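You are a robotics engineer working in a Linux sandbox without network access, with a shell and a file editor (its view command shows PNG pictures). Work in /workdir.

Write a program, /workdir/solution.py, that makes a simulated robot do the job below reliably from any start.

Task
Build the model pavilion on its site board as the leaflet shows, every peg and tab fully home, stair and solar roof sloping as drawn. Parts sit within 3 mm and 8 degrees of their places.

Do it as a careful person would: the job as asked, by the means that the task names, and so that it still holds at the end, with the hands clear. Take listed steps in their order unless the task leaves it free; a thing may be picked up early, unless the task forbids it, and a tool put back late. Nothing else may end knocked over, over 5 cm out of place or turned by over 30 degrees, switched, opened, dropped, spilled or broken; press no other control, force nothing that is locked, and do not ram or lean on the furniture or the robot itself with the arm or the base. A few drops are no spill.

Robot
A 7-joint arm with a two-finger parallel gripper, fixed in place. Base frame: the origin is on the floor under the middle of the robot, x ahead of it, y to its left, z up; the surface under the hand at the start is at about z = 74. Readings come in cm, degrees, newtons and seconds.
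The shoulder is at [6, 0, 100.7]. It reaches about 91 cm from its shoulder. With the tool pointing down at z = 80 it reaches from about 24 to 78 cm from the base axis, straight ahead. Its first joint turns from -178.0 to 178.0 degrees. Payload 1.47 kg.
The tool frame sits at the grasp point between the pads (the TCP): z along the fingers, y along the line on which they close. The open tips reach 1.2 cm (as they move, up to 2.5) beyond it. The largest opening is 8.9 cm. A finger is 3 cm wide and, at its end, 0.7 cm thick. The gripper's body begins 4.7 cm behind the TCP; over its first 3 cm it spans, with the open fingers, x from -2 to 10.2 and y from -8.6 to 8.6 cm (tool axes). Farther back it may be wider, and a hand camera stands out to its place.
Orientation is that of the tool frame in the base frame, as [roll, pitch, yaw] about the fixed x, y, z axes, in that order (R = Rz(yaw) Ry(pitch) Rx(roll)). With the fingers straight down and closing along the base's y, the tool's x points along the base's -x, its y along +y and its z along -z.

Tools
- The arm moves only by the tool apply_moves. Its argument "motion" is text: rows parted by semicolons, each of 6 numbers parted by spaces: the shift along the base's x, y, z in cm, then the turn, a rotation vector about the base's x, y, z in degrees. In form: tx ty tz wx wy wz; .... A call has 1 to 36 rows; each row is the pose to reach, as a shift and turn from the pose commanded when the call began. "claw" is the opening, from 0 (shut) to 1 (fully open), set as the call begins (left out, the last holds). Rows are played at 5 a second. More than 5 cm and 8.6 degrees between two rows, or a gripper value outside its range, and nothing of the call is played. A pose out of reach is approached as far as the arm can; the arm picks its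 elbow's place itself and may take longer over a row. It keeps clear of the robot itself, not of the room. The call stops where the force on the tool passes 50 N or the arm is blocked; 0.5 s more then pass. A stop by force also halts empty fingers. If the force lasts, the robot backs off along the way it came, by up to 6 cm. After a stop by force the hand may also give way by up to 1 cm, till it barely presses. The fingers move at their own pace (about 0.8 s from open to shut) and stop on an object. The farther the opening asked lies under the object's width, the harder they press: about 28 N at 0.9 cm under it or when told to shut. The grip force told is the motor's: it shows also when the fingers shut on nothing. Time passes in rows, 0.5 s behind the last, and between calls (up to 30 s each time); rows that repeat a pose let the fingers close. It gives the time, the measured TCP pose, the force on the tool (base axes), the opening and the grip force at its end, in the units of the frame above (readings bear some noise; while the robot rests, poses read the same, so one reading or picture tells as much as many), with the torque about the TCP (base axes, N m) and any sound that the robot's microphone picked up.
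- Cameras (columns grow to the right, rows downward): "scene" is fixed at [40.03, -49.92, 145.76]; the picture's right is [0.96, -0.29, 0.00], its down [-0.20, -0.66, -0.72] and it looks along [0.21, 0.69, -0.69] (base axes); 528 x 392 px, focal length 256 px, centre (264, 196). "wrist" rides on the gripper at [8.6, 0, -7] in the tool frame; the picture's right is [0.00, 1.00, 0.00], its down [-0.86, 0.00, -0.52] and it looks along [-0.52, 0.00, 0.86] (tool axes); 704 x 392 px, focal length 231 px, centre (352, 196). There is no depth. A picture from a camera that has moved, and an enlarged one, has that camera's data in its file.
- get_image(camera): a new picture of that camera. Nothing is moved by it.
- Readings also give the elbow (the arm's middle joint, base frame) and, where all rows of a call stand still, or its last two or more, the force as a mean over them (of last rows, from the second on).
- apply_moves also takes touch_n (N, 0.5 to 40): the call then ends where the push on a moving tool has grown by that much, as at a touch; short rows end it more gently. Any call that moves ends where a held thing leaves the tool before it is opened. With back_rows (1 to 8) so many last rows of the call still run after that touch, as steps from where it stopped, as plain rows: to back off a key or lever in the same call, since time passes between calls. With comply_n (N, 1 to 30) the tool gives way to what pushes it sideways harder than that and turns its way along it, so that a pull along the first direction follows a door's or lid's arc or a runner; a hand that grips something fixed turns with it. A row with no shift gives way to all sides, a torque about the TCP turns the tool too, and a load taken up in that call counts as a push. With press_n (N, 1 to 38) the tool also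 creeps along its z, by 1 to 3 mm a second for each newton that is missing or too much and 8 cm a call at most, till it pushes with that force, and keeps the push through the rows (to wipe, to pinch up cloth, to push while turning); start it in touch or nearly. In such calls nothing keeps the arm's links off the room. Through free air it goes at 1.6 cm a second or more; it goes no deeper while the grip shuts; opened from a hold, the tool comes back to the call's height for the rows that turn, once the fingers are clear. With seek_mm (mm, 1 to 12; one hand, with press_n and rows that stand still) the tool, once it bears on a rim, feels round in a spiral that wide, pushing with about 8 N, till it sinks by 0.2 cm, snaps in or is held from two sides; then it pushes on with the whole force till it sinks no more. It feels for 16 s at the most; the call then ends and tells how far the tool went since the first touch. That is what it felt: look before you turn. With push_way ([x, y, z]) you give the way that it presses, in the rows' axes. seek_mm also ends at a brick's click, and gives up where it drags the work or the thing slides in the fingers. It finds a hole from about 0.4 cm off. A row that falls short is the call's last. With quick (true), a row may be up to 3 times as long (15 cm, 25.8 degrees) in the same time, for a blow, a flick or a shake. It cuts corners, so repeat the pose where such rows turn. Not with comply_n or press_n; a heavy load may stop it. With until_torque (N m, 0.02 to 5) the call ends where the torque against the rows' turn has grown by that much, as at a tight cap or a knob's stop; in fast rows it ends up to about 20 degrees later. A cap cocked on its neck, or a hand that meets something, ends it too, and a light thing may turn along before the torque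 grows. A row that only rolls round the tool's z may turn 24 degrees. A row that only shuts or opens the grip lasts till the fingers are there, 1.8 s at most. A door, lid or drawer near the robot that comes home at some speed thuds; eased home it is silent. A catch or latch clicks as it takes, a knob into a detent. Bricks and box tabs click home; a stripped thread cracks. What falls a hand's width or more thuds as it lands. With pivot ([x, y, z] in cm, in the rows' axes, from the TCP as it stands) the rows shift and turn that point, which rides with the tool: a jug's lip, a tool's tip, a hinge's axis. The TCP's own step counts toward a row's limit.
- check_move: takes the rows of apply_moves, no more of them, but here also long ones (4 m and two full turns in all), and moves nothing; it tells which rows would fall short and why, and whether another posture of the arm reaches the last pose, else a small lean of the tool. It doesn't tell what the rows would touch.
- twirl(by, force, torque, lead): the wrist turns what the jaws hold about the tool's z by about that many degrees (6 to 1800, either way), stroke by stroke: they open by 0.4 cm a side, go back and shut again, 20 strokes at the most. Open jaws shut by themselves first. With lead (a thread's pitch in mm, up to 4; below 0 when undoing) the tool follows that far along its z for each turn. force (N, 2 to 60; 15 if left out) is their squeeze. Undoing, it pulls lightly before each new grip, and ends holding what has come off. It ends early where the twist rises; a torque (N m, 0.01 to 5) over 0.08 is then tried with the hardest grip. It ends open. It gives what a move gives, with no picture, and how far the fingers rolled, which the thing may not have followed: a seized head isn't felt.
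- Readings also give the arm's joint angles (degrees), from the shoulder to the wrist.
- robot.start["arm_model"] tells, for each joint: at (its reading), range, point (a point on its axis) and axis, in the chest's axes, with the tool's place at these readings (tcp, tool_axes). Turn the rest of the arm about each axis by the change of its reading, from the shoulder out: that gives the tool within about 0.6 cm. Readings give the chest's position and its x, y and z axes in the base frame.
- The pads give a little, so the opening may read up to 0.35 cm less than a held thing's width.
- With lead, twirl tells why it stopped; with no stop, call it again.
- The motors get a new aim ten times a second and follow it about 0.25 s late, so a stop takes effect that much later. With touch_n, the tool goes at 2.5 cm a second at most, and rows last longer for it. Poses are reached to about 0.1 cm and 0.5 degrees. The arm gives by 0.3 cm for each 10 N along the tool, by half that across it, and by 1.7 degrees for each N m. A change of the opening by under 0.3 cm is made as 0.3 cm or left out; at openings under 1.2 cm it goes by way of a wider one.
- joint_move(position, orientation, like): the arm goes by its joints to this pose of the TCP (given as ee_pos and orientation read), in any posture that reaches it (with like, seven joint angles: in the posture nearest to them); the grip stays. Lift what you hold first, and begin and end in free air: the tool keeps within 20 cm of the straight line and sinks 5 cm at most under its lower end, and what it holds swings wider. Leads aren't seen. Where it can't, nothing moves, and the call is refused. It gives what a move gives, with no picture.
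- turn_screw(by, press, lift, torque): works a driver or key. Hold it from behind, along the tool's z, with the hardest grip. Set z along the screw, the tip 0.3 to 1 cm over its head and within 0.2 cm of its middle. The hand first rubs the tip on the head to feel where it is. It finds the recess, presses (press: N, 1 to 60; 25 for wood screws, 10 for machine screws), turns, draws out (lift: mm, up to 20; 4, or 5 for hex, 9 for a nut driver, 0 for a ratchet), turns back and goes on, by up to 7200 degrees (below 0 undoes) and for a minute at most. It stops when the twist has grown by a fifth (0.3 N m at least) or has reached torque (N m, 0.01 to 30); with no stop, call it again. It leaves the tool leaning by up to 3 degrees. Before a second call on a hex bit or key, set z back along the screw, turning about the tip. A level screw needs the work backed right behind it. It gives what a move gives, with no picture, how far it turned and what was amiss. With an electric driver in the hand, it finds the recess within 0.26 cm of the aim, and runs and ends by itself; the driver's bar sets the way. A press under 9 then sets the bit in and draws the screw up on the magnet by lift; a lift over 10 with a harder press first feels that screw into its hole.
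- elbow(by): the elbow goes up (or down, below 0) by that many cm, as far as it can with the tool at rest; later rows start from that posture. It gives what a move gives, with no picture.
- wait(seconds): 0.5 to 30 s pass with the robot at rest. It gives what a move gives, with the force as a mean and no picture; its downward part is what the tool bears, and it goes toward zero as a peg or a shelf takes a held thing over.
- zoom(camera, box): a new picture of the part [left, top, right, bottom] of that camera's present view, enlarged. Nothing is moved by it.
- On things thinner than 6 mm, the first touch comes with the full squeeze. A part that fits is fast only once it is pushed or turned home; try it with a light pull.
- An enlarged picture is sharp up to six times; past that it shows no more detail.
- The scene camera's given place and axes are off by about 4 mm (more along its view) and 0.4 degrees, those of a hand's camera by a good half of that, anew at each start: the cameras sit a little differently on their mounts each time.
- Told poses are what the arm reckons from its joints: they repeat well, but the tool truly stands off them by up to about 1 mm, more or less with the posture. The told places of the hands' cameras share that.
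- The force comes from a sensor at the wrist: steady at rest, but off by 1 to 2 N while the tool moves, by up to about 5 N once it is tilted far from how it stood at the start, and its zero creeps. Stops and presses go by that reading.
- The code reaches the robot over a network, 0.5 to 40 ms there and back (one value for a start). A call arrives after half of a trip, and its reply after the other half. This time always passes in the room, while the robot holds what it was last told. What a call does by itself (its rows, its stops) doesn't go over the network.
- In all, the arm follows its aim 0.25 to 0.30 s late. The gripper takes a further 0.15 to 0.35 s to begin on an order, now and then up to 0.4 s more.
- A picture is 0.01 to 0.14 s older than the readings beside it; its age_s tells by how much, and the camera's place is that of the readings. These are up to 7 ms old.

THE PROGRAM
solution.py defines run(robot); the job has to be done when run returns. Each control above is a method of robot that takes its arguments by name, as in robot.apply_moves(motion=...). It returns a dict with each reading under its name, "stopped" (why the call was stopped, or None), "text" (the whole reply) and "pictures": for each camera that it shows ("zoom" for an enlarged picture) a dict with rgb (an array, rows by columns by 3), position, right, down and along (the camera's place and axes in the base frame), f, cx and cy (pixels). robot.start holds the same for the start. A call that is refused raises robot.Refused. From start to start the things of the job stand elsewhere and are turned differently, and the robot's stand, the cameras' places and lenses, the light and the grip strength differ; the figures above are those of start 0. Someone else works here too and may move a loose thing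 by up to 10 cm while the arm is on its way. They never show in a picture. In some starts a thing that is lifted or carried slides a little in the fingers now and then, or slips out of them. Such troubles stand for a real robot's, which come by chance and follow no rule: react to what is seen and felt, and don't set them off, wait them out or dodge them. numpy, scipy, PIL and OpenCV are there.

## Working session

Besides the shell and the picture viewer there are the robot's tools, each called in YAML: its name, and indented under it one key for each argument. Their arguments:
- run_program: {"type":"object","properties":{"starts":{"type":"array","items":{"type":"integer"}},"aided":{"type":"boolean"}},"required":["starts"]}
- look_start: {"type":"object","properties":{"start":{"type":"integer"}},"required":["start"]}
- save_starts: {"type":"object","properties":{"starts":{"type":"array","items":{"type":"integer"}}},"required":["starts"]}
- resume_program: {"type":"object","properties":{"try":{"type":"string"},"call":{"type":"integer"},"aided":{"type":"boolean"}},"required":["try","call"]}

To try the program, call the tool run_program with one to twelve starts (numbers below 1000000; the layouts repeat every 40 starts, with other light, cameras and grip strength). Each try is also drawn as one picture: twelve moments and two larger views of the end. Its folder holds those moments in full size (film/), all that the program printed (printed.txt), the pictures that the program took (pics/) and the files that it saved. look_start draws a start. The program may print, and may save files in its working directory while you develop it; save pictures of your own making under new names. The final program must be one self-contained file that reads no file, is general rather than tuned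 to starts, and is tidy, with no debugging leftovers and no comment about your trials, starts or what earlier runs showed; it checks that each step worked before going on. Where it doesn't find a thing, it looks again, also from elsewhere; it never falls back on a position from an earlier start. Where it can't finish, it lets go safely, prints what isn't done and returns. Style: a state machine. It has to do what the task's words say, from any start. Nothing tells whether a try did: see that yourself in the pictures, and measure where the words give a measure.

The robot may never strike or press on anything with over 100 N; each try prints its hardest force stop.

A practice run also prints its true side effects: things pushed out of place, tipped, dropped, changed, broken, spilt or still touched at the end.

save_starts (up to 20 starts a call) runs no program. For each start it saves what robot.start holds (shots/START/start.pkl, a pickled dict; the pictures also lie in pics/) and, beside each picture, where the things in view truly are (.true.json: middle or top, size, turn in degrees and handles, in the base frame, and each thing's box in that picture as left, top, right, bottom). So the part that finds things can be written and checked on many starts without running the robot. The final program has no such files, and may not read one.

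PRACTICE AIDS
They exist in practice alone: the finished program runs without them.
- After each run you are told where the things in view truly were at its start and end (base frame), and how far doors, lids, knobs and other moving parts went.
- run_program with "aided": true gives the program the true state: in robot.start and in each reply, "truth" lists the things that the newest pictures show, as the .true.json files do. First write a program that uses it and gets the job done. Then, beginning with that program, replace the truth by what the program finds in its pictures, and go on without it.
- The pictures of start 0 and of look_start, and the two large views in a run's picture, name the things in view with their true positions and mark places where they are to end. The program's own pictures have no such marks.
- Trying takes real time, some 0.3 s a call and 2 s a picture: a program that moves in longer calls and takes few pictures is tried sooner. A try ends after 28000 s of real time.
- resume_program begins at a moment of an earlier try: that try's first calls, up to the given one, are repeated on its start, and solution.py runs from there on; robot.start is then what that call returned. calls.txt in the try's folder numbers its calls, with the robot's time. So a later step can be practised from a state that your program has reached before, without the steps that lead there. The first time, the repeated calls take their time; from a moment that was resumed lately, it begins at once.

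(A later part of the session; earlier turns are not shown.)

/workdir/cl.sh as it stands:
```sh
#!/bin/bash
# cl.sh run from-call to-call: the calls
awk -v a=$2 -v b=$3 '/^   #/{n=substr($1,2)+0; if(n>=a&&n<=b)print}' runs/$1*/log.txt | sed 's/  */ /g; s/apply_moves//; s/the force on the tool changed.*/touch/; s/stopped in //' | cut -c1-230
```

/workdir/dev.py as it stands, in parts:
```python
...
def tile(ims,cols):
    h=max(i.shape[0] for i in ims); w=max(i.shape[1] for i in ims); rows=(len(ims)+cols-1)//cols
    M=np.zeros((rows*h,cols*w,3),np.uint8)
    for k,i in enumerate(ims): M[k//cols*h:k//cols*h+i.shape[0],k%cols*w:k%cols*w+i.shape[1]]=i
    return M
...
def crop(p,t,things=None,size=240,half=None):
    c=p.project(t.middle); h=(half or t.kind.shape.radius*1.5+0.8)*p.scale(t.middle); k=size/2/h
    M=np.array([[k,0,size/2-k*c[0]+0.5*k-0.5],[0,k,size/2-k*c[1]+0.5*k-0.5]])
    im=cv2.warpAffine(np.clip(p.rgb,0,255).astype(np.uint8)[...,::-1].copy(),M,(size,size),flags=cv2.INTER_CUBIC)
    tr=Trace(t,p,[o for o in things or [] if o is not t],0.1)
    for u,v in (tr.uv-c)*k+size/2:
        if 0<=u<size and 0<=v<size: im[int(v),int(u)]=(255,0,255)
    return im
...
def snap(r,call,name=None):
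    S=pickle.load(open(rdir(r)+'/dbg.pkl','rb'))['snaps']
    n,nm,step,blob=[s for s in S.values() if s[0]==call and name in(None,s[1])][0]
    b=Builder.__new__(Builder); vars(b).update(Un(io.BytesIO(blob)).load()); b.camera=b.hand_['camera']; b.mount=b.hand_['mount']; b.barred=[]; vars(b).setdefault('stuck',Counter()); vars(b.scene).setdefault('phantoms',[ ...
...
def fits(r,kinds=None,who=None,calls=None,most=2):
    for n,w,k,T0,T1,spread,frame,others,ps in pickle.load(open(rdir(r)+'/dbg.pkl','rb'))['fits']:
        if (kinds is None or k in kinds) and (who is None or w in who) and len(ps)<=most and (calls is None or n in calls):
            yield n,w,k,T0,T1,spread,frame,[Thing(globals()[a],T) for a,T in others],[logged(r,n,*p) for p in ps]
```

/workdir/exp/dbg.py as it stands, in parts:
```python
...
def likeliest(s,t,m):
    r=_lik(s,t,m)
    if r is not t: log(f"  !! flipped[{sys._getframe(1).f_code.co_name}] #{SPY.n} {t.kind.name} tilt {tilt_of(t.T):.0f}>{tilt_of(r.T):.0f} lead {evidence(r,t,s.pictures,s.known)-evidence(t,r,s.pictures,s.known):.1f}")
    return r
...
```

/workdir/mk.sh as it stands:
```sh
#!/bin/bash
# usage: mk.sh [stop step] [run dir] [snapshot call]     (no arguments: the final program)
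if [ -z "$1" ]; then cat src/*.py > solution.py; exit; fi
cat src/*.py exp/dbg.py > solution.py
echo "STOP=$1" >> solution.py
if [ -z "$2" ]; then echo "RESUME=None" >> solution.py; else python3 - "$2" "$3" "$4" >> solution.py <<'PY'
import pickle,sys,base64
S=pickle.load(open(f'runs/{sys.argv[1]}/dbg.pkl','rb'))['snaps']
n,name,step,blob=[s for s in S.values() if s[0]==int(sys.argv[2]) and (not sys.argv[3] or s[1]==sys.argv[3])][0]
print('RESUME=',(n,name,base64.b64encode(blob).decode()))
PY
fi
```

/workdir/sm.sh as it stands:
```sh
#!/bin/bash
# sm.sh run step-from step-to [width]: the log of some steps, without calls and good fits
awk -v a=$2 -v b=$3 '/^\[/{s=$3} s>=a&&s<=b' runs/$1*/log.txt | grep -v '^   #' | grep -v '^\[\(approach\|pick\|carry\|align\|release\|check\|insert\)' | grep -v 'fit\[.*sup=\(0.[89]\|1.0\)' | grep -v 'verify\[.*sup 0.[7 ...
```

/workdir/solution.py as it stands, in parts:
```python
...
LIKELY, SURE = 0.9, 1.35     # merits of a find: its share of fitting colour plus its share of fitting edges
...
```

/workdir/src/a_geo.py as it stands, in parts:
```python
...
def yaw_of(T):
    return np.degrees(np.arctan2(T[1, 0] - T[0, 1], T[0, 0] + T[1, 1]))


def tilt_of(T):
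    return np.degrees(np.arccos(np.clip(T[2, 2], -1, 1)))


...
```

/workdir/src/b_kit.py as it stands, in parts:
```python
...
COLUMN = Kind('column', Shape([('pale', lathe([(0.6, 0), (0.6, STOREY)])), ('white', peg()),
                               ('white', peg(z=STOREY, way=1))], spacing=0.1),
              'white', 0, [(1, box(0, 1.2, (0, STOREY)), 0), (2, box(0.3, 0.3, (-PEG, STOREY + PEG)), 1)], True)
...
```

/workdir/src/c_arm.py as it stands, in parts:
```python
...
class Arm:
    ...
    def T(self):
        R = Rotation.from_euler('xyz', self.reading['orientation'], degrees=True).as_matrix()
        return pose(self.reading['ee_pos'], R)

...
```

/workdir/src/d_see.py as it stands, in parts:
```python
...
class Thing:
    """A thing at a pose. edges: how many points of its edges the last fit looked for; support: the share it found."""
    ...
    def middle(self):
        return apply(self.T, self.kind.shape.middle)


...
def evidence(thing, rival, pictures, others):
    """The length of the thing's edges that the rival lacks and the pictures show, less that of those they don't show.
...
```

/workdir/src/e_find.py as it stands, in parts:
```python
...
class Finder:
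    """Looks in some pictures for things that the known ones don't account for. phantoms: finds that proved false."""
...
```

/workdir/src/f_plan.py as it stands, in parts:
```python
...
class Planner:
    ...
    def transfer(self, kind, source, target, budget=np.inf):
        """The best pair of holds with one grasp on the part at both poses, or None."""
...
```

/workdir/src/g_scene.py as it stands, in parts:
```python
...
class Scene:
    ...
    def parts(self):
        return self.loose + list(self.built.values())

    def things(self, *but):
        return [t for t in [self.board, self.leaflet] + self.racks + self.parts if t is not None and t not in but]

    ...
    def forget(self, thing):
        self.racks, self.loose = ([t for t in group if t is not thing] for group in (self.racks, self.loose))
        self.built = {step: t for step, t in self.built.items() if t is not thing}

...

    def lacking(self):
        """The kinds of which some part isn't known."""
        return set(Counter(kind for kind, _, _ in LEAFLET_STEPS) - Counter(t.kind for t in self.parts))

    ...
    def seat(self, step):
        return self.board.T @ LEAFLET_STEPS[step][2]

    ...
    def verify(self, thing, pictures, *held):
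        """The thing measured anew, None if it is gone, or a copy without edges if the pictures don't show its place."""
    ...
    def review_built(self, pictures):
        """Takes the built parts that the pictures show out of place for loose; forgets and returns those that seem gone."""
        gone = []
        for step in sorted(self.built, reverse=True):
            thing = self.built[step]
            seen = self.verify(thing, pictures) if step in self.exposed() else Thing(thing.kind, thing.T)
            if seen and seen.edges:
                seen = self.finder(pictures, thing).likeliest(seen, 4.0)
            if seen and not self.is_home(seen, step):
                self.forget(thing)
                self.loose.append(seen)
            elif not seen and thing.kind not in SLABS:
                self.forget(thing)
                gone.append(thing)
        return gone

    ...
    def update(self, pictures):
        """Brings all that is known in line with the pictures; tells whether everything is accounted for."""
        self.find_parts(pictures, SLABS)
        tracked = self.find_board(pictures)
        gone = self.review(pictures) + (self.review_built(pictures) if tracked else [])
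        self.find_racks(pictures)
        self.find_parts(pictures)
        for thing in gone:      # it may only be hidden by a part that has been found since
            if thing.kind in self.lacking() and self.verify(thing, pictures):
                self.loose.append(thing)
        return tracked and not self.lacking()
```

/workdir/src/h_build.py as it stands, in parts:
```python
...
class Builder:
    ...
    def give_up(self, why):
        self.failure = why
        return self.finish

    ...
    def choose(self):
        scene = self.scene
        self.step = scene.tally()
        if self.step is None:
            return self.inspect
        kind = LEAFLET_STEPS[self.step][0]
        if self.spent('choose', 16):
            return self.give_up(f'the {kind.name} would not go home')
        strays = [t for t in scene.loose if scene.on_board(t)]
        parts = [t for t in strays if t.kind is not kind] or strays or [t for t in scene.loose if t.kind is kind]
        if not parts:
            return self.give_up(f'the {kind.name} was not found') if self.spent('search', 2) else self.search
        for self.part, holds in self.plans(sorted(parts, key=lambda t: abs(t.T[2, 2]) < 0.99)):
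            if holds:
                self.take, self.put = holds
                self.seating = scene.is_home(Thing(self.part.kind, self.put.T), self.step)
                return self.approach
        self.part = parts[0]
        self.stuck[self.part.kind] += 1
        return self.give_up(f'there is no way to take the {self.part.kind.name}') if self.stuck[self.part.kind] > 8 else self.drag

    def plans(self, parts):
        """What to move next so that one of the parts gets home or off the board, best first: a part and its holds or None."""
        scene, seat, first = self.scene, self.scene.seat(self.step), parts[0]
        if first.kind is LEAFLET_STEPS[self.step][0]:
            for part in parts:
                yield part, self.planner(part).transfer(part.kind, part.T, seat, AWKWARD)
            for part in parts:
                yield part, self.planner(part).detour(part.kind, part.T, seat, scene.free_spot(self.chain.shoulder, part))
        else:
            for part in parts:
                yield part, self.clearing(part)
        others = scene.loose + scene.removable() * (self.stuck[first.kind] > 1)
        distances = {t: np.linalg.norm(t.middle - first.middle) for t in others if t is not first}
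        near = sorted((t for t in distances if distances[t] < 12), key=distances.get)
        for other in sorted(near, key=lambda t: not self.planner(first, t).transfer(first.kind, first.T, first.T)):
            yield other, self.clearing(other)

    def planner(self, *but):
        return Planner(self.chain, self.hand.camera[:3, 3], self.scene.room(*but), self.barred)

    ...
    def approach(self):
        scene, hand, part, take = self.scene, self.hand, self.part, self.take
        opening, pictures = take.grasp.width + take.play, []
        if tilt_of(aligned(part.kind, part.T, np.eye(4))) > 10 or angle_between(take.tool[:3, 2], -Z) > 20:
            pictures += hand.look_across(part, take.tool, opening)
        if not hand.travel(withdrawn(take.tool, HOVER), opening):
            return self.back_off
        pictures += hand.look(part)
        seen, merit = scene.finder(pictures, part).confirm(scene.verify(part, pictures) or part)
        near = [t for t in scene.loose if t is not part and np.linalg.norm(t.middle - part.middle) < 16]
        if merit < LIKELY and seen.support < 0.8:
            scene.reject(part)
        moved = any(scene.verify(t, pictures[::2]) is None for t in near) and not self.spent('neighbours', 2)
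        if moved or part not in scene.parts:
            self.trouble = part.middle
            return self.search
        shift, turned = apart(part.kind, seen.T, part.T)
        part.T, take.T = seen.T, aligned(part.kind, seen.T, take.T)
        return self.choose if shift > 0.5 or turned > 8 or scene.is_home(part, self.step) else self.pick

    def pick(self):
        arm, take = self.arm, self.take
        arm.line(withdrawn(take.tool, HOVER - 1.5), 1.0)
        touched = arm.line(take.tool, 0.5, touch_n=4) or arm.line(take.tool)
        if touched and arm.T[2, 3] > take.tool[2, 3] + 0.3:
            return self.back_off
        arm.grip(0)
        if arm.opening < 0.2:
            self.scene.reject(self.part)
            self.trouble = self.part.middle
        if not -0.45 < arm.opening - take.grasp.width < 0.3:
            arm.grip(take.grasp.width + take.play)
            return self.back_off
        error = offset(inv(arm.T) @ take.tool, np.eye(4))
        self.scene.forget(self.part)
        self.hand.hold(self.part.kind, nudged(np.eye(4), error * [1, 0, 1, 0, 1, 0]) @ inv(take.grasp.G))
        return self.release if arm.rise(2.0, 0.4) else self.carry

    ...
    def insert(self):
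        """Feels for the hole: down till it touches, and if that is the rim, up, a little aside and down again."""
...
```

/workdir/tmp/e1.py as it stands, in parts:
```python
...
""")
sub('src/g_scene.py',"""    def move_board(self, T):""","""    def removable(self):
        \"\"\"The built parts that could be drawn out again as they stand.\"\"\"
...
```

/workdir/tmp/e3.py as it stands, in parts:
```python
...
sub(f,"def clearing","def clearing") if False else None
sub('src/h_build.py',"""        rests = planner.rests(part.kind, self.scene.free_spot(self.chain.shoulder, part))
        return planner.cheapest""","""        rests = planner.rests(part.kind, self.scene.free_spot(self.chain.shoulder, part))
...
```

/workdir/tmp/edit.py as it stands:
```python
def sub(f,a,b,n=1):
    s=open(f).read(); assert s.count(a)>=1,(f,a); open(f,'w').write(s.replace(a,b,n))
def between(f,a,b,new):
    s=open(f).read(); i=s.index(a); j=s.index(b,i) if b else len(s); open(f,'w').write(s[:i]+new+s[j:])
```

```bash
cd /workdir; ./sm.sh 028_start16 0 14 150 | grep -v 'fit\[' | head -130
```

```text
[survey] step 0 call 0 t=0 real=0
 find site board: 1.03 [37.51 -12.57 74.61] yaw 17 tilt 0 sup 0.85 0.3s
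 find site board: 1.43 [37.55 -12.54 74.49] yaw 16 tilt 1 sup 0.86 0.6s
 !! refused joint_move it found no way there; nothing moved
 !! refused joint_move it found no way there; nothing moved
[calibrate] step 0 call 56 t=28 real=37
 mount [-0.19 0.09 -0.41] [-0.02 -0.03 -0.04] board [34.64 -11.63 75.81] 16.68214245740342
[take_stock] step 0 call 84 t=52 real=61
 find rack of walls and columns: 1.46 [32.24 17.44 77.01] yaw -96 tilt 0 sup 0.84 5.6s
 find rack of screens and end walls: 1.37 [32.93 -38.52 77.01] yaw -90 tilt 0 sup 0.88 1.4s
 find upper floor: 1.45 [56.06 15.44 76.47] yaw 5 tilt 0 sup 0.90 3.6s
 find roof: 1.68 [53.26 -36.36 74.94] yaw -80 tilt 0 sup 0.94 5.2s
 find dome: 1.70 [56.15 -54.87 75.63] yaw 3 tilt 1 sup 0.92 0.9s
 find stair: 1.45 [48.23 -57.92 76.8] yaw -71 tilt 0 sup 0.88 4.7s
 find round tree: 1.70 [50.29 5.05 76.79] yaw 3 tilt 0 sup 0.92 5.0s
 find round tree: 1.71 [37.61 28.22 76.83] yaw -4 tilt 0 sup 0.92 5.1s
 find pointed tree: 1.53 [58.59 -15.2 77.52] yaw 6 tilt 0 sup 0.91 1.3s
 find solar roof: 0.40 [31.54 -57.28 75.01] yaw -64 tilt 142 sup 0.53 28.1s
 find lift core: 1.46 [40.97 33.59 76.44] yaw 135 tilt 0 sup 0.82 17.2s
 find lantern: 1.46 [40.94 -53.49 75.28] yaw 2 tilt 0 sup 0.89 1.8s
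[search] step 0 call 84 t=52 real=149
 !! refused joint_move it found no way there; nothing moved
 !! refused joint_move it found no way there; nothing moved
 find solar roof: 1.22 [31.6 -57.31 75.11] yaw -131 tilt 1 sup 0.89 4.8s
[choose] step 0 call 127 t=103 real=204
 grasp lift core G [0. 0. 4.3] z [0. 0. -1.] w 2.6 costs 0.51 0.00 0.09 play 1.3 1.3 lean 0>0 seat
 == seated lift core [-0.06 0.11 -0.1] [-0.21 0.2 -0.08] in tool [-0.12 0.03 0.1] calls 5 -> release
[choose] step 0 call 150 t=158 real=245
 grasp orange wall G [0. 0. 4.12] z [0. 0. -1.] w 4.8 costs 0.60 0.78 0.15 play 0.6 1.3 lean 0>0 seat
 == seated orange wall [-0.03 0.09 -0.02] [-0.01 -0.01 -0.15] in tool [-0.1 0.01 0.02] calls 5 -> release
 !! flipped[check] #172 orange wall tilt 1>179 lead 9.0
[search] step 1 call 172 t=191 real=279
 !! gone[review] #194 orange wall [35.19 -7.25 78.21]
 !! jolt rack of walls and columns [-1.88 6.35 0.] 14.832167326434789
[choose] step 1 call 194 t=210 real=304
 grasp orange wall G [0. 0. 4.12] z [0. 0. -1.] w 4.8 costs 0.60 0.04 0.07 play 1.3 1.3 lean 0>0 seat
 !! gone[approach] #199 orange wall [30.52 23.08 76.96]
 !! flipped[confirm] #199 orange wall tilt 1>88 lead 6.6
 !! gone[<genexpr>] #199 column [24.54 25.32 77.23]
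[search] step 2 call 199 t=225 real=315
 !! gone[review] #221 rack of walls and columns [30.38 23.78 74.54]
 !! gone[review] #221 column [23.72 30.33 77.18]
 !! gone[review] #221 column [24.54 25.32 77.23]
 verify[review] #221 column sup 0.88 off [1.68 0.32]
 verify[review] #221 column sup 0.91 off [0.4 0.14]
 find rack of walls and columns: 1.41 [32.25 17.38 76.99] yaw -96 tilt 0 sup 0.75 1.6s
 !! jolt site board [-5.65 4.13 0.] -4.184946472217091
[choose] step 2 call 221 t=244 real=337
 grasp orange wall G [0. 0. 4.12] z [0. 0. -1.] w 4.8 costs 0.60 0.08 0.59 play 1.3 1.3 lean 0>0 seat
 !! gone[approach] #225 orange wall [32.88 23.85 76.92]
 verify[<genexpr>] #225 column sup 0.86 off [0.26 0.53]
[search] step 2 call 225 t=254 real=345
 !! gone[track] #246 site board [31.84 -8.35 74.91]
 find site board: 1.49 [37.47 -12.41 77.08] yaw 17 tilt 0 sup 0.87 0.8s
 verify[review] #246 column sup 0.88 off [0.4 0.16]
 find orange wall: 1.20 [32.17 16.71 76.99] yaw 85 tilt 0 sup 0.79 5.5s
[choose] step 2 call 246 t=269 real=371
 grasp orange wall G [0. 0. 4.12] z [0. 0. -1.] w 4.8 costs 0.60 0.05 0.07 play 1.3 1.3 lean 0>0 seat
 verify[<genexpr>] #250 column sup 0.86 off [0.28 0.19]
 == seated orange wall [0.03 0.02 -0.02] [0.06 0.05 -0.] in tool [-0.01 -0.03 0.02] calls 2 -> release
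[choose] step 2 call 265 t=310 real=403
 grasp column G [-0.56 0. 4.28] z [0.26 0. -0.97] w 1.2 costs 0.70 0.26 0.25 play 1.3 1.3 lean 15>15 seat
 verify[approach] #269 column sup 0.94 off [0.37 0.45]
 == seated column [-0.02 0.02 0.03] [-0.03 -0.15 0.] in tool [-0.03 -0.01 -0.03] calls 5 -> release
[choose] step 3 call 287 t=359 real=457
 grasp column G [-0. 0. -0.02] z [0. 0. 1.] w 1.2 costs 0.61 0.00 0.11 play 1.3 1.3 lean 0>0 seat
 !! stop #297  14: the held thing left the tool [38.63, 8.4, 85.52]
[recover] step 4 call 297 t=392 real=492
[search] step 4 call 299 t=394 real=493
 find column: 1.59 [35.42 8.49 75.65] yaw 90 tilt 90 sup 0.92 0.6s
[choose] step 4 call 321 t=414 real=518
 grasp column G [2.09 0. 5.14] z [-0.87 0. -0.5] w 1.2 costs 2.23 1.90 4.11 play 1.3 1.3 lean 30>60 seat
 == seated column [0.05 0.03 -0.] [-0.15 -0.07 0.] in tool [0.03 -0.04 -0.04] calls 2 -> release
[choose] step 4 call 344 t=479 real=592
[drag] step 5 call 344 t=479 real=682
[search] step 5 call 349 t=524 real=705
 !! gone[review] #371 column [26.99 20.41 77.24]
 find column: 1.70 [27.78 22.22 75.66] yaw 56 tilt 90 sup 0.98 0.6s
 find column: 1.42 [26.05 10.46 77.23] yaw 1 tilt 0 sup 0.91 4.5s
[choose] step 5 call 371 t=542 real=730
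 grasp column G [0.41 0. -0.14] z [0.26 0. 0.97] w 1.2 costs 0.87 0.33 0.26 play 1.3 1.3 lean 15>15 seat
 == seated column [0.08 0.01 0.04] [0.06 0.23 0.] in tool [0.07 -0.03 -0.06] calls 2 -> release
[choose] step 5 call 390 t=584 real=765
 grasp column G [-2.43 0. 4.63] z [0.71 0. -0.71] w 1.2 costs 2.39 2.54 2.92 play 1.3 1.3 lean 45>45 seat
 == seated column [0.01 0.01 0.09] [0.05 0.34 -0.] in tool [0.06 -0.01 -0.07] calls 2 -> release
[choose] step 6 call 414 t=621 real=797
 grasp upper floor G [0. 0. 4.9] z [0. 0. -1.] w 2.6 costs 0.51 0.01 0.05 play 1.3 1.3 lean 0>0 seat
 == seated upper floor [0.07 -0.02 -0.02] [-0.04 -0.16 -0.01] in tool [0.06 0.04 0.02] calls 2 -> release
 !! jolt upper floor [-5.99 4.46 0.] -1.3140927163236267
[choose] step 7 call 433 t=650 real=826
 grasp upper floor G [0. 0. 4.9] z [0. 0. -1.] w 2.6 costs 0.51 0.47 0.05 play 1.3 1.3 lean 0>0 seat
 !! gone[approach] #437 upper floor [28.68 -7.14 82.7]
 !! flipped[confirm] #437 upper floor tilt 1>180 lead 64.5
[search] step 7 call 437 t=653 real=829
 !! jolt rack of screens and end walls [-2.72 -7.43 0.] 9.721693717683916
[choose] step 7 call 458 t=668 real=848
 grasp yellow end wall G [0. 0. 4.06] z [0. 0. -1.] w 5.6 costs 0.60 0.42 0.31 play 0.9 1.3 lean 1>0 seat
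 !! gone[approach] #462 yellow end wall [32.33 -37.56 77.2]
 !! gone[<genexpr>] #462 yellow end wall [33.07 -41.94 77.26]
[search] step 8 call 462 t=679 real=857
 !! gone[review] #483 rack of screens and end walls [30.21 -45.96 74.56]
 !! gone[review] #483 yellow end wall [33.07 -41.94 77.26]
 !! gone[review] #483 window screen [27.29 -41.93 76.9]
 !! gone[review] #483 window screen [23.35 -42.57 76.92]
 find rack of screens and end walls: 1.45 [32.93 -38.44 77.02] yaw -90 tilt 0 sup 0.78 0.8s
[choose] step 8 call 483 t=693 real=877
 grasp yellow end wall G [0. 0. 0.34] z [-0. 0. 1.] w 5.6 costs 0.60 0.32 0.31 play 1.3 1.3 lean 0>0 seat
 == seated yellow end wall [0.1 -0.01 0.05] [0.05 -0.04 0.21] in tool [0.09 0.03 -0.05] calls 2 -> release
[choose] step 8 call 502 t=727 real=913
 grasp yellow end wall G [0. 0. 4.06] z [0. 0. -1.] w 5.6 costs 0.60 0.31 0.04 play 1.3 1.3 lean 0>0 seat
 == seated yellow end wall [0.09 -0.01 0.03] [-0.16 -0.05 0.35] in tool [0.08 0.04 -0.03] calls 2 -> release
 !! jolt site board [8.61 -1.65 0.] 14.883007502316026
[choose] step 9 call 521 t=754 real=944
 grasp pointed tree G [0. 0. 4.11] z [0. 0. -1.] w 2.4 costs 1.31 1.60 0.00 play 1.3 1.3 lean 0>0 rest [59.56 19.5 74.56] [-0. -0. -1.]
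[lay_down] step 9 call 534 t=774 real=960
[choose] step 9 call 540 t=780 real=966
 grasp yellow end wall G [0. 0. 0.01] z [0. -0. 1.] w 0.6 costs 1.31 0.11 0.07 play 1.3 1.3 lean 0>0 seat
 !! gone[track] #553 site board [46.09 -13.97 74.91]
[set_aside] step 9 call 553 t=798 real=987
[lay_down] step 9 call 557 t=807 real=997
[search] step 9 call 563 t=814 real=1003
 !! gone[track] #584 site board [46.09 -13.97 74.91]
 find site board: 1.47 [37.46 -12.34 79.83] yaw 17 tilt 0 sup 0.90 1.7s
[choose] step 9 call 584 t=830 real=1025
 grasp yellow end wall G [0. 0. 4.06] z [0. 0. -1.] w 5.6 costs 0.60 0.28 0.04 play 1.3 1.3 lean 0>0 seat
 == seated yellow end wall [0.1 0.04 0.03] [0.04 -0.2 0.31] in tool [0.11 -0.01 -0.03] calls 2 -> release
[choose] step 9 call 603 t=866 real=1063
 grasp window screen G [0. 0. 4.89] z [0. 0. -1.] w 0.6 costs 0.51 0.05 0.69 play 1.3 0.9 lean 0>0 seat
 == seated window screen [0.09 -0.04 0.01] [0.41 -0.04 0.28] in tool [0.07 0.06 -0.01] calls 2 -> release
[choose] step 10 call 622 t=896 real=1105
```

```bash
cd /workdir; ./cl.sh 028_start16 342 352; cat > tmp/y7.py <<'E'
from dev import *
r='028_start16'; b=snap(r,344,'choose'); sc=b.scene
for t in sc.things():
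    if np.linalg.norm(t.middle[:2]-(28,16))<22: print(t.kind.name,t.middle,'tilt %.0f yaw %.0f sup %.2f'%(tilt_of(t.T),yaw_of(t.T),t.support),t in sc.loose)
print(sc.seat(5)[:3,3],b.chain.shoulder)
class H: camera=b.camera
b.hand=H
for part in [t for t in sc.loose if t.kind is COLUMN]:
    pl=b.planner(part); h=pl.transfer(COLUMN,part.T,part.T,13); print(part.middle,h and h[0].cost)
    h=pl.transfer(COLUMN,sc.seat(5),sc.seat(5),13); print('seat',h and h[0].cost)
print(snap(r,344,'drag').part.middle)
E
python3 tmp/y7.py
```

```text
 #342  n=7 last=[-0.01 -0.06 5.00 0.00 0.00 0.00] {} -> p=[41.68, -6.46, 85.99] o=[-178.6, 59.3, -12.0] F=[0.7, 1.2, 0.2] w=2.48 g=0.1 el=120.02 q=[6, 40, -23, 91, 10, 111, -9] 
 #345  n=10 last=[-13.82 27.36 0.70 4.43 -34.83 41.67] {'claw': 0.0} -> p=[27.8, 20.81, 86.72] o=[-179.9, 24.9, 30.2] F=[0.1, 0.8, 0.1] w=0.0 g=16.6 el=130.31 q=[40, -4, 0, 137, 5, 71, 8] 
 #346  n=2 last=[0.02 0.02 -0.00 -0.03 0.01 -0.03] {} -> p=[27.91, 20.9, 86.74] o=[-179.7, 25.0, 30.2] F=[0.1, 0.6, -0.7] w=0.0 g=17.1 el=130.29 q=[40, -4, 0, 137, 5, 71, 8] 
 #347  n=20 last=[-0.00 0.00 -4.81 -0.05 -0.03 -0.01] {'touch_n': 3} -> p=[27.9, 20.84, 82.27] o=[-179.7, 25.0, 30.2] F=[0.1, 0.8, 0.3] w=0.0 g=17.3 el=129.8 q=[40, 2, 0, 140, 5, 63, 7] STOP row 20: touch
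 #348  n=20 last=[2.83 2.83 0.00 0.00 0.00 0.00] {'press_n': 6, 'push_way': [0, 0, -1]} -> p=[30.76, 23.73, 81.1] o=[-179.7, 25.0, 30.2] F=[0.0, 0.8, 0.2] w=0.0 g=17.1 el=128.71 q=[40, 10, 1, 132, 5, 63, 7] 
 #349  n=6 last=[0.00 0.00 5.00 0.00 0.00 0.00] {} -> p=[30.7, 23.7, 86.11] o=[-179.7, 24.9, 30.2] F=[0.2, 1.1, -0.1] w=0.0 g=17.2 el=129.6 q=[40, 4, 1, 129, 5, 71, 8] 
 #350  n=11 last=[-2.97 -3.75 8.96 0.45 -19.75 -55.40] {'claw': 0.0} -> p=[27.76, 19.99, 95.0] o=[179.8, 6.0, -26.1] F=[0.2, 1.0, 0.0] w=0.0 g=17.1 el=128.28 q=[33, -32, 5, 148, 9, 67, 60] 
 #351  n=2 last=[0.00 -0.00 0.01 0.04 -0.02 0.05] {} -> p=[27.79, 20.01, 95.03] o=[179.8, 6.0, -25.9] F=[0.3, 1.0, 0.0] w=0.0 g=17.1 el=128.3 q=[33, -32, 5, 148, 9, 67, 60] 
rack of walls and columns [32.228 17.38  74.548] tilt 0 yaw -96 sup 0.85 False
column [26.991 20.407 77.24 ] tilt 0 yaw -80 sup 0.95 True
round tree [37.589 28.272 76.832] tilt 1 yaw -4 sup 0.96 True
column [26.991 20.407 77.24 ] tilt 0 yaw -95 sup 0.95 True
[ 29.697 -17.316  75.833] [  6.    0.  100.7]
[26.991 20.407 77.24 ] None
seat 0.1600098846050091
[26.991 20.407 77.24 ] None
seat 0.1600098846050091
[39.715 -5.96  78.052] 0.031031906535377796
seat 0.1600098846050091
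[26.991 20.407 77.24 ]
```

```bash
cd /workdir; cat > tmp/y8.py <<'E'
from dev import *
r='028_start16'; ims=[]
for n,w,k,T0,T1,spread,frame,others,P in fits(r,calls=[172],who=['check']):
    t=Thing(globals()[k],T1); b=snap(r,172,'search'); F=Finder(P,b.scene.table,others); f=F.likeliest(t,3.0)
    ims+=[crop(P[-1],x,others,440) for x in (t,f)]
    print(evidence(t,f,P,others),evidence(f,t,P,others),f.T[:3,3],t.T[:3,3],f.support)
cv2.imwrite('tmp/a.png',tile(ims,2))
E
python3 tmp/y8.py
```

```text
0.0 8.993522846554686 [35.176 -7.209 80.121] [35.212 -7.302 75.774] 0.776225250305455
```

View /workdir/tmp/a.png

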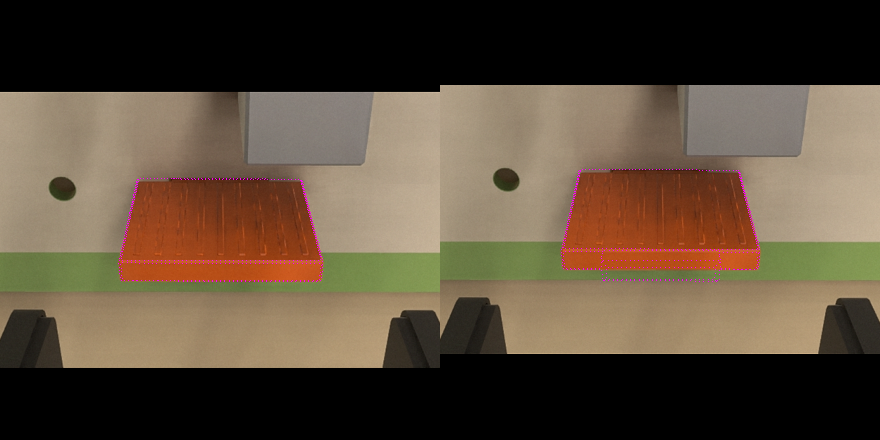

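```bash
cd /workdir; cat > tmp/e4.py <<'E'
import sys; sys.path.insert(0,'tmp')
from edit import *
f='src/g_scene.py'
sub(f,"""            seen = self.verify(thing, pictures)
            if seen is None:
                self.forget(thing)
                gone.append(thing)
""","""            seen = self.verify(thing, pictures)
            if seen is None or self.doubles(seen, thing):
                self.forget(thing)
                gone.append(thing)
""")
sub(f,"""            if thing.kind in self.lacking() and self.verify(thing, pictures):
                self.loose.append(thing)
""","""            seen = thing.kind in self.lacking() and self.verify(thing, pictures)
            if seen and not self.doubles(seen):
                self.loose.append(seen)
""")
sub(f,"""    def lacking(self):""","""    def doubles(self, thing, *but):
        \"\"\"Whether one of its kind is known in the same place.\"\"\"
        return any(t.kind is thing.kind and np.linalg.norm(t.middle - thing.middle) < 0.5 for t in self.things(*but))

    def lacking(self):""")
f='src/h_build.py'
between(f,"        self.part = parts[0]\n        self.stuck","    def plans","""        self.part, self.trouble = parts[0], parts[0].middle
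        self.stuck[self.part.kind] += 1
        if self.stuck[self.part.kind] > 9:
            return self.give_up(f'there is no way to take the {self.part.kind.name}')
        return self.search if self.stuck[self.part.kind] == 1 else self.drag

""")
sub(f,"""(self.part)
        self.trouble = self.part.middle
        return self.search

    def let_down""","""(self.part)
        return self.search

    def let_down""")
sub(f,"if merit < LIKELY and seen.support < 0.8:","if merit < LIKELY and seen.support < 0.8 or scene.doubles(seen, part):")
E
python3 tmp/e4.py; grep -n "stuck" src/h_build.py; ./mk.sh 20; echo "DROPP=0.45; SEED=3" >> solution.py; python3 -c "import solution"
```

```text
142:        self.stuck = Counter()  # how often there was no way to take a part of each kind
238:        self.stuck[self.part.kind] += 1
239:        if self.stuck[self.part.kind] > 9:
241:        return self.search if self.stuck[self.part.kind] == 1 else self.drag
254:        others = scene.loose + scene.removable() * (self.stuck[first.kind] > 1)
```

run_program:
  starts: [17,18,19,5]

```text
start 17: the program ran to its end; ended at 2075 s after 1618 calls; force stops 0; side effects: none; picture: runs/029_start17/film.png
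truly, at the start (base frame, cm): model site board middle [44.0, 6.4, 74.9], turned -83.0 degrees; grey lift core middle [28.8, 3.5, 76.5], turned -110.0 degrees; white column middle [32.5, 41.0, 77.2], turned -90.0 degrees; white column middle [32.5, 36.0, 77.2], turned -90.0 degrees; white column middle [32.5, 31.0, 77.2], turned -90.0 degrees; white column middle [32.5, 26.0, 77.2], turned -90.0 degrees; orange wall middle [38.0, 40.0, 76.9], turned -90.0 degrees; yellow end wall middle [41.1, -18.1, 77.2], turned -96.0 degrees; teal window screen middle [35.1, -21.0, 76.9], turned -96.0 degrees; round tree middle [46.9, 32.4, 76.8], turned -115.0 degrees; orange wall middle [38.0, 32.8, 76.9], turned -90.0 degrees; yellow end wall middle [40.7, -22.6, 77.2], turned -96.0 degrees; teal window screen middle [31.1, -20.6, 76.9], turned -96.0 degrees; round tree middle [31.3, 48.9, 76.8], turned 63.0 degrees; pointed tree middle [59.4, 15.9, 77.5], turned -50.0 degrees; red stair middle [31.8, -11.5, 76.8], turned -82.0 degrees
truly, at the end (base frame, cm): model site board middle [44.0, 6.4, 74.9], turned -83.0 degrees; grey lift core middle [45.1, 9.1, 77.7], turned -83.0 degrees; white column middle [39.2, 15.2, 76.4], turned -145.0 degrees; orange wall middle [49.3, 7.7, 77.7], turned -83.0 degrees; yellow end wall middle [43.2, 24.1, 75.3], turned 70.0 degrees; teal window screen middle [56.0, 15.6, 74.3], turned 92.0 degrees; round tree middle [49.5, 40.1, 75.2], turned 162.0 degrees; orange wall middle [41.3, 10.5, 77.8], turned -82.0 degrees; teal window screen middle [38.6, 25.1, 75.7], turned 116.0 degrees; round tree middle [31.3, 48.9, 76.8], turned 63.0 degrees; pointed tree middle [39.8, -5.2, 78.7], turned -118.0 degrees; red stair middle [47.4,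 0.3, 78.0], turned -82.0 degrees; gold lantern middle [38.5, 37.0, 75.7], turned -96.0 degrees; white upper floor middle [45.1, 15.1, 81.0], turned -75.0 degrees; grey roof middle [48.6, 29.2, 76.2], turned -68.0 degrees; blue dome middle [46.2, 12.1, 82.6], turned -154.0 degrees
Not done, as the dome was not found: dome, solar roof, lantern, round tree, round tree
built 15 real 2540 s 3:reco 3:sear 5:hops3 6:set_ 6:set_ 6:set_ 6:set_ 6:set_ 6:set_ 6:set_ 6:reco 6:sear 6:lay_ 9:reco 9:sear 13:reco 13:sear 13:sear 13:drag 13:sear 16:reco 16:sear 18:sear 13:set_ 13:lay_ 13:sear 13:set_ 13:lay_ 13:sear 13:set_ 13:lay_ 13:sear 13:set_ 13:lay_ 13:sear 13:set_ 13:lay_ 13:sear 13:set_ 13:lay_ 13:sear 13:set_ 13:reco 13:sear 13:sear 13:sear

start 18: the program ran to its end; ended at 1826 s after 1225 calls; force stops 0; side effects: none; picture: runs/029_start18/film.png
truly, at the start (base frame, cm): model site board middle [29.7, 35.9, 74.9], turned 119.0 degrees; grey lift core middle [33.8, 60.9, 76.5], turned -110.0 degrees; white column middle [-0.9, 55.9, 77.2], turned -48.0 degrees; white column middle [2.4, 52.2, 77.2], turned -48.0 degrees; white column middle [5.8, 48.5, 77.2], turned -48.0 degrees; white column middle [9.1, 44.8, 77.2], turned -48.0 degrees; orange wall middle [3.8, 58.9, 76.9], turned -48.0 degrees; yellow end wall middle [45.4, 21.3, 77.2], turned -45.0 degrees; teal window screen middle [43.8, 14.9, 76.9], turned -45.0 degrees; round tree middle [-5.3, 50.0, 76.8], turned -112.0 degrees; orange wall middle [8.6, 53.5, 76.9], turned -48.0 degrees; yellow end wall middle [48.6, 18.1, 77.2], turned -45.0 degrees; teal window screen middle [41.0, 12.0, 76.9], turned -45.0 degrees; round tree middle [-8.6, 65.4, 76.8], turned -101.0 degrees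; pointed tree middle [10.0, 75.8, 77.5], turned 121.0 degrees; red stair middle [75.6, 19.9, 76.8], turned 29.0 degrees
truly, at the end (base frame, cm): model site board middle [29.7, 35.9, 74.9], turned 119.0 degrees; yellow end wall middle [32.7, 27.5, 83.0], turned 119.0 degrees; round tree middle [39.9, 31.9, 78.0], turned 173.0 degrees; yellow end wall middle [26.5, 38.7, 83.0], turned 119.0 degrees; round tree middle [34.6, 41.5, 78.0], turned -4.0 degrees; pointed tree middle [29.2, 48.2, 78.7], turned -65.0 degrees; red stair middle [24.2, 40.3, 78.0], turned 119.0 degrees; solar roof middle [27.9, 36.2, 86.4], turned 119.0 degrees; gold lantern middle [30.5, 31.3, 90.1], turned -59.0 degrees; white upper floor middle [29.6, 33.1, 82.7], turned -61.0 degrees; grey roof middle [29.6, 33.1, 86.1], turned 119.0 degrees; blue dome middle [30.5, 31.3, 87.8], turned 148.0 degrees; model parts holder middle [8.2, 54.0, 74.5], turned -48.0 degrees; model parts holder middle [48.5, 13.2, 74.5], turned -45.0 degrees; leaflet middle [55.7, 65.3, 87.3], turned -46.0 degrees
built 20 real 2312 s 0:sear 0:hops5 1:reco 1:sear 1:back 1:sear 1:reco 1:sear 2:reco 2:sear 3:reco 3:sear 5:reco 5:sear 6:reco 6:sear 1:lay_ 7:reco 7:sear 9:reco 9:sear 10:reco 10:sear 11:reco 11:sear 11:lay_ 12:reco 12:sear 13:reco 13:sear 16:back 16:lay_ 17:reco 17:sear 17:lay_ 19:reco 19:sear

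start 19: the program ran to its end; ended at 2240 s after 1556 calls; force stops 1, the hardest at 50 N; side effects: none; picture: runs/029_start19/film.png
truly, at the start (base frame, cm): model site board middle [49.0, 29.5, 74.9], turned -140.0 degrees; grey lift core middle [34.5, 39.4, 76.5], turned -53.0 degrees; orange wall middle [16.3, 51.6, 76.9], turned -45.0 degrees; yellow end wall middle [58.9, 16.3, 77.2], turned -40.0 degrees; teal window screen middle [57.9, 9.7, 76.9], turned -40.0 degrees; round tree middle [18.5, 64.5, 76.8], turned -130.0 degrees; orange wall middle [21.4, 46.5, 76.9], turned -45.0 degrees; yellow end wall middle [62.3, 13.4, 77.2], turned -40.0 degrees; teal window screen middle [55.4, 6.6, 76.9], turned -40.0 degrees; round tree middle [6.9, 55.3, 76.8], turned 131.0 degrees; pointed tree middle [31.4, 34.6, 77.5], turned 179.0 degrees; red stair middle [89.1, -0.5, 76.8], turned -145.0 degrees; solar roof middle [57.5, -4.2, 75.1], turned 105.0 degrees; gold lantern middle [87.1, 9.5, 75.2], turned 159.0 degrees; white upper floor middle [37.0, 63.8, 76.5], turned 146.0 degrees; grey roof middle [81.9, 20.0, 74.9], turned 76.0 degrees
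truly, at the end (base frame, cm): model site board middle [49.1, 29.6, 74.9], turned -140.0 degrees; yellow end wall middle [47.2, 26.0, 83.0], turned 40.0 degrees; round tree middle [18.5, 64.5, 76.8], turned -130.0 degrees; orange wall middle [50.8, 34.3, 77.7], turned -140.0 degrees; yellow end wall middle [56.9, 34.3, 83.0], turned 40.0 degrees; teal window screen middle [49.5, 33.2, 82.7], turned 40.0 degrees; round tree middle [6.9, 55.3, 76.8], turned 131.0 degrees; pointed tree middle [31.4, 34.6, 77.5], turned 179.0 degrees; red stair middle [45.6, 23.7, 78.6], turned -140.0 degrees; solar roof middle [49.4, 27.9, 86.4], turned -140.0 degrees; gold lantern middle [53.6, 31.5, 90.1], turned 9.0 degrees; white upper floor middle [52.0, 30.1, 82.7], turned -140.0 degrees; grey roof middle [52.1, 30.1, 86.1], turned -140.0 degrees; blue dome middle [53.6, 31.4, 87.8], turned -33.0 degrees; model parts holder middle [62.8, 8.5, 74.5], turned -40.0 degrees; model parts holder middle [20.8, 47.1, 74.5], turned -45.0 degrees
CAPPED at step 16
built 16 real 3168 s 1:reco 1:sear 3:reco 3:sear 4:reco 4:sear 5:reco 5:sear 7:reco 7:sear 8:reco 8:sear 9:lay_ 9:reco 9:sear 9:lay_ 9:reco 9:sear 11:reco 11:sear 14:reco 14:sear 14:lay_ 15:reco 15:sear 15:lay_ 15:hops4 16:lay_ 16:hops5 16:hops13 16:hops25 16:set_ 16:lay_ 16:sear 16:hops5 16:hops13 16:hops20 16:reco 16:sear 16:sear 16:sear 16:sear 16:sear 16:sear 16:sear 16:sear 16:sear 16:sear 16:sear

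start 5: the program ran to its end; ended at 1929 s after 1297 calls; force stops 0; side effects: none; picture: runs/029_start5/film.png
truly, at the start (base frame, cm): model site board middle [52.9, 36.1, 74.9], turned -48.0 degrees; grey lift core middle [31.2, 36.0, 76.5], turned -103.0 degrees; white column middle [12.8, 52.6, 77.2], turned -43.0 degrees; white column middle [16.5, 49.2, 77.2], turned -43.0 degrees; white column middle [20.2, 45.8, 77.2], turned -43.0 degrees; white column middle [23.8, 42.4, 77.2], turned -43.0 degrees; orange wall middle [17.3, 56.0, 76.9], turned -43.0 degrees; yellow end wall middle [61.5, 18.4, 77.2], turned -45.0 degrees; teal window screen middle [60.0, 11.9, 76.9], turned -45.0 degrees; round tree middle [17.1, 62.5, 76.8], turned 32.0 degrees; orange wall middle [22.6, 51.1, 76.9], turned -43.0 degrees; yellow end wall middle [64.7, 15.2, 77.2], turned -45.0 degrees; teal window screen middle [57.1, 9.0, 76.9], turned -45.0 degrees; round tree middle [55.8, 55.0, 76.8], turned -49.0 degrees; pointed tree middle [41.2, 52.2, 77.5], turned 79.0 degrees; red stair middle [60.0, -0.9, 76.8], turned -156.0 degrees
truly, at the end (base frame, cm): model site board middle [53.0, 36.2, 74.9], turned -48.0 degrees; yellow end wall middle [48.1, 43.9, 83.0], turned 132.0 degrees; round tree middle [49.4, 29.7, 78.0], turned 13.0 degrees; yellow end wall middle [56.7, 34.4, 83.0], turned -48.0 degrees; round tree middle [42.1, 37.9, 78.0], turned -77.0 degrees; pointed tree middle [56.2, 24.3, 78.7], turned 12.0 degrees; solar roof middle [54.7, 36.6, 86.4], turned -48.0 degrees; gold lantern middle [51.1, 40.7, 90.1], turned -13.0 degrees; white upper floor middle [52.4, 39.1, 82.7], turned -48.0 degrees; grey roof middle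 [52.4, 39.2, 86.1], turned -48.0 degrees; blue dome middle [51.1, 40.7, 87.8], turned 174.0 degrees; leaflet middle [79.3, 57.5, 87.3], turned -48.0 degrees; model parts holder middle [64.7, 10.2, 74.5], turned -45.0 degrees; model parts holder middle [22.1, 51.5, 74.5], turned -43.0 degrees
built 20 real 2708 s 0:sear 3:reco 3:sear 4:reco 4:sear 5:reco 5:sear 6:reco 6:sear 8:reco 8:sear 9:reco 9:sear 10:reco 10:sear 11:reco 11:sear 15:back 15:sear 15:lay_ 15:hops5 15:hops7 16:reco 16:sear 16:hops5 16:hops13 16:hops25 16:set_ 16:lay_ 16:sear 16:set_ 16:lay_ 16:sear 16:sear 16:reco 16:sear 16:lay_
```

```bash
cd /workdir; ./sm.sh 029_start17 6 7 170 | head -90
```

```text
 !! made drop [41.37, 30.65, 81.97]
[set_aside] step 6 call 259 t=335 real=466
[set_aside] step 6 call 262 t=343 real=473
[set_aside] step 6 call 265 t=347 real=477
[set_aside] step 6 call 268 t=352 real=480
[set_aside] step 6 call 271 t=356 real=484
[set_aside] step 6 call 274 t=360 real=488
[set_aside] step 6 call 277 t=365 real=492
[let_down] step 6 call 277 t=365 real=492
[recover] step 6 call 278 t=368 real=494
[search] step 6 call 280 t=371 real=496
 find column: 1.70 [60.48 28.77 74.65] yaw 28 tilt 90 sup 0.93 0.6s
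[choose] step 6 call 301 t=384 real=518
 grasp column G [2.46 0. 2.06] z [-0.97 0. 0.26] w 1.2 costs 1.92 0.44 0.71 play 1.3 1.3 lean 15>15 rest [60.03 26.23 74.59] [-1. 0. 0.]
[lay_down] step 6 call 318 t=436 real=590
[choose] step 6 call 324 t=443 real=596
 grasp column G [2.43 0. 4.63] z [-0.71 0. -0.71] w 1.2 costs 2.39 3.18 2.23 play 1.3 1.3 lean 45>45 seat
 == seated column [-0.07 0.03 0.04] [0.03 0.44 0.] in tool [-0.08 -0.04 0.02] calls 2 -> release
[choose] step 6 call 347 t=478 real=627
 grasp upper floor G [0. 0.72 5.65] z [0. -0.26 -0.97] w 2.6 costs 0.66 0.28 0.53 play 1.3 1.3 lean 15>15 seat
 == seated upper floor [0.05 0.02 0.] [0.14 0.11 -0.01] in tool [0.05 -0.01 0.01] calls 2 -> release
[choose] step 7 call 366 t=507 real=656
 grasp yellow end wall G [-0. 0. 0.34] z [0. 0. 1.] w 5.6 costs 0.60 0.41 0.20 play 1.3 1.3 lean 0>0 seat
```

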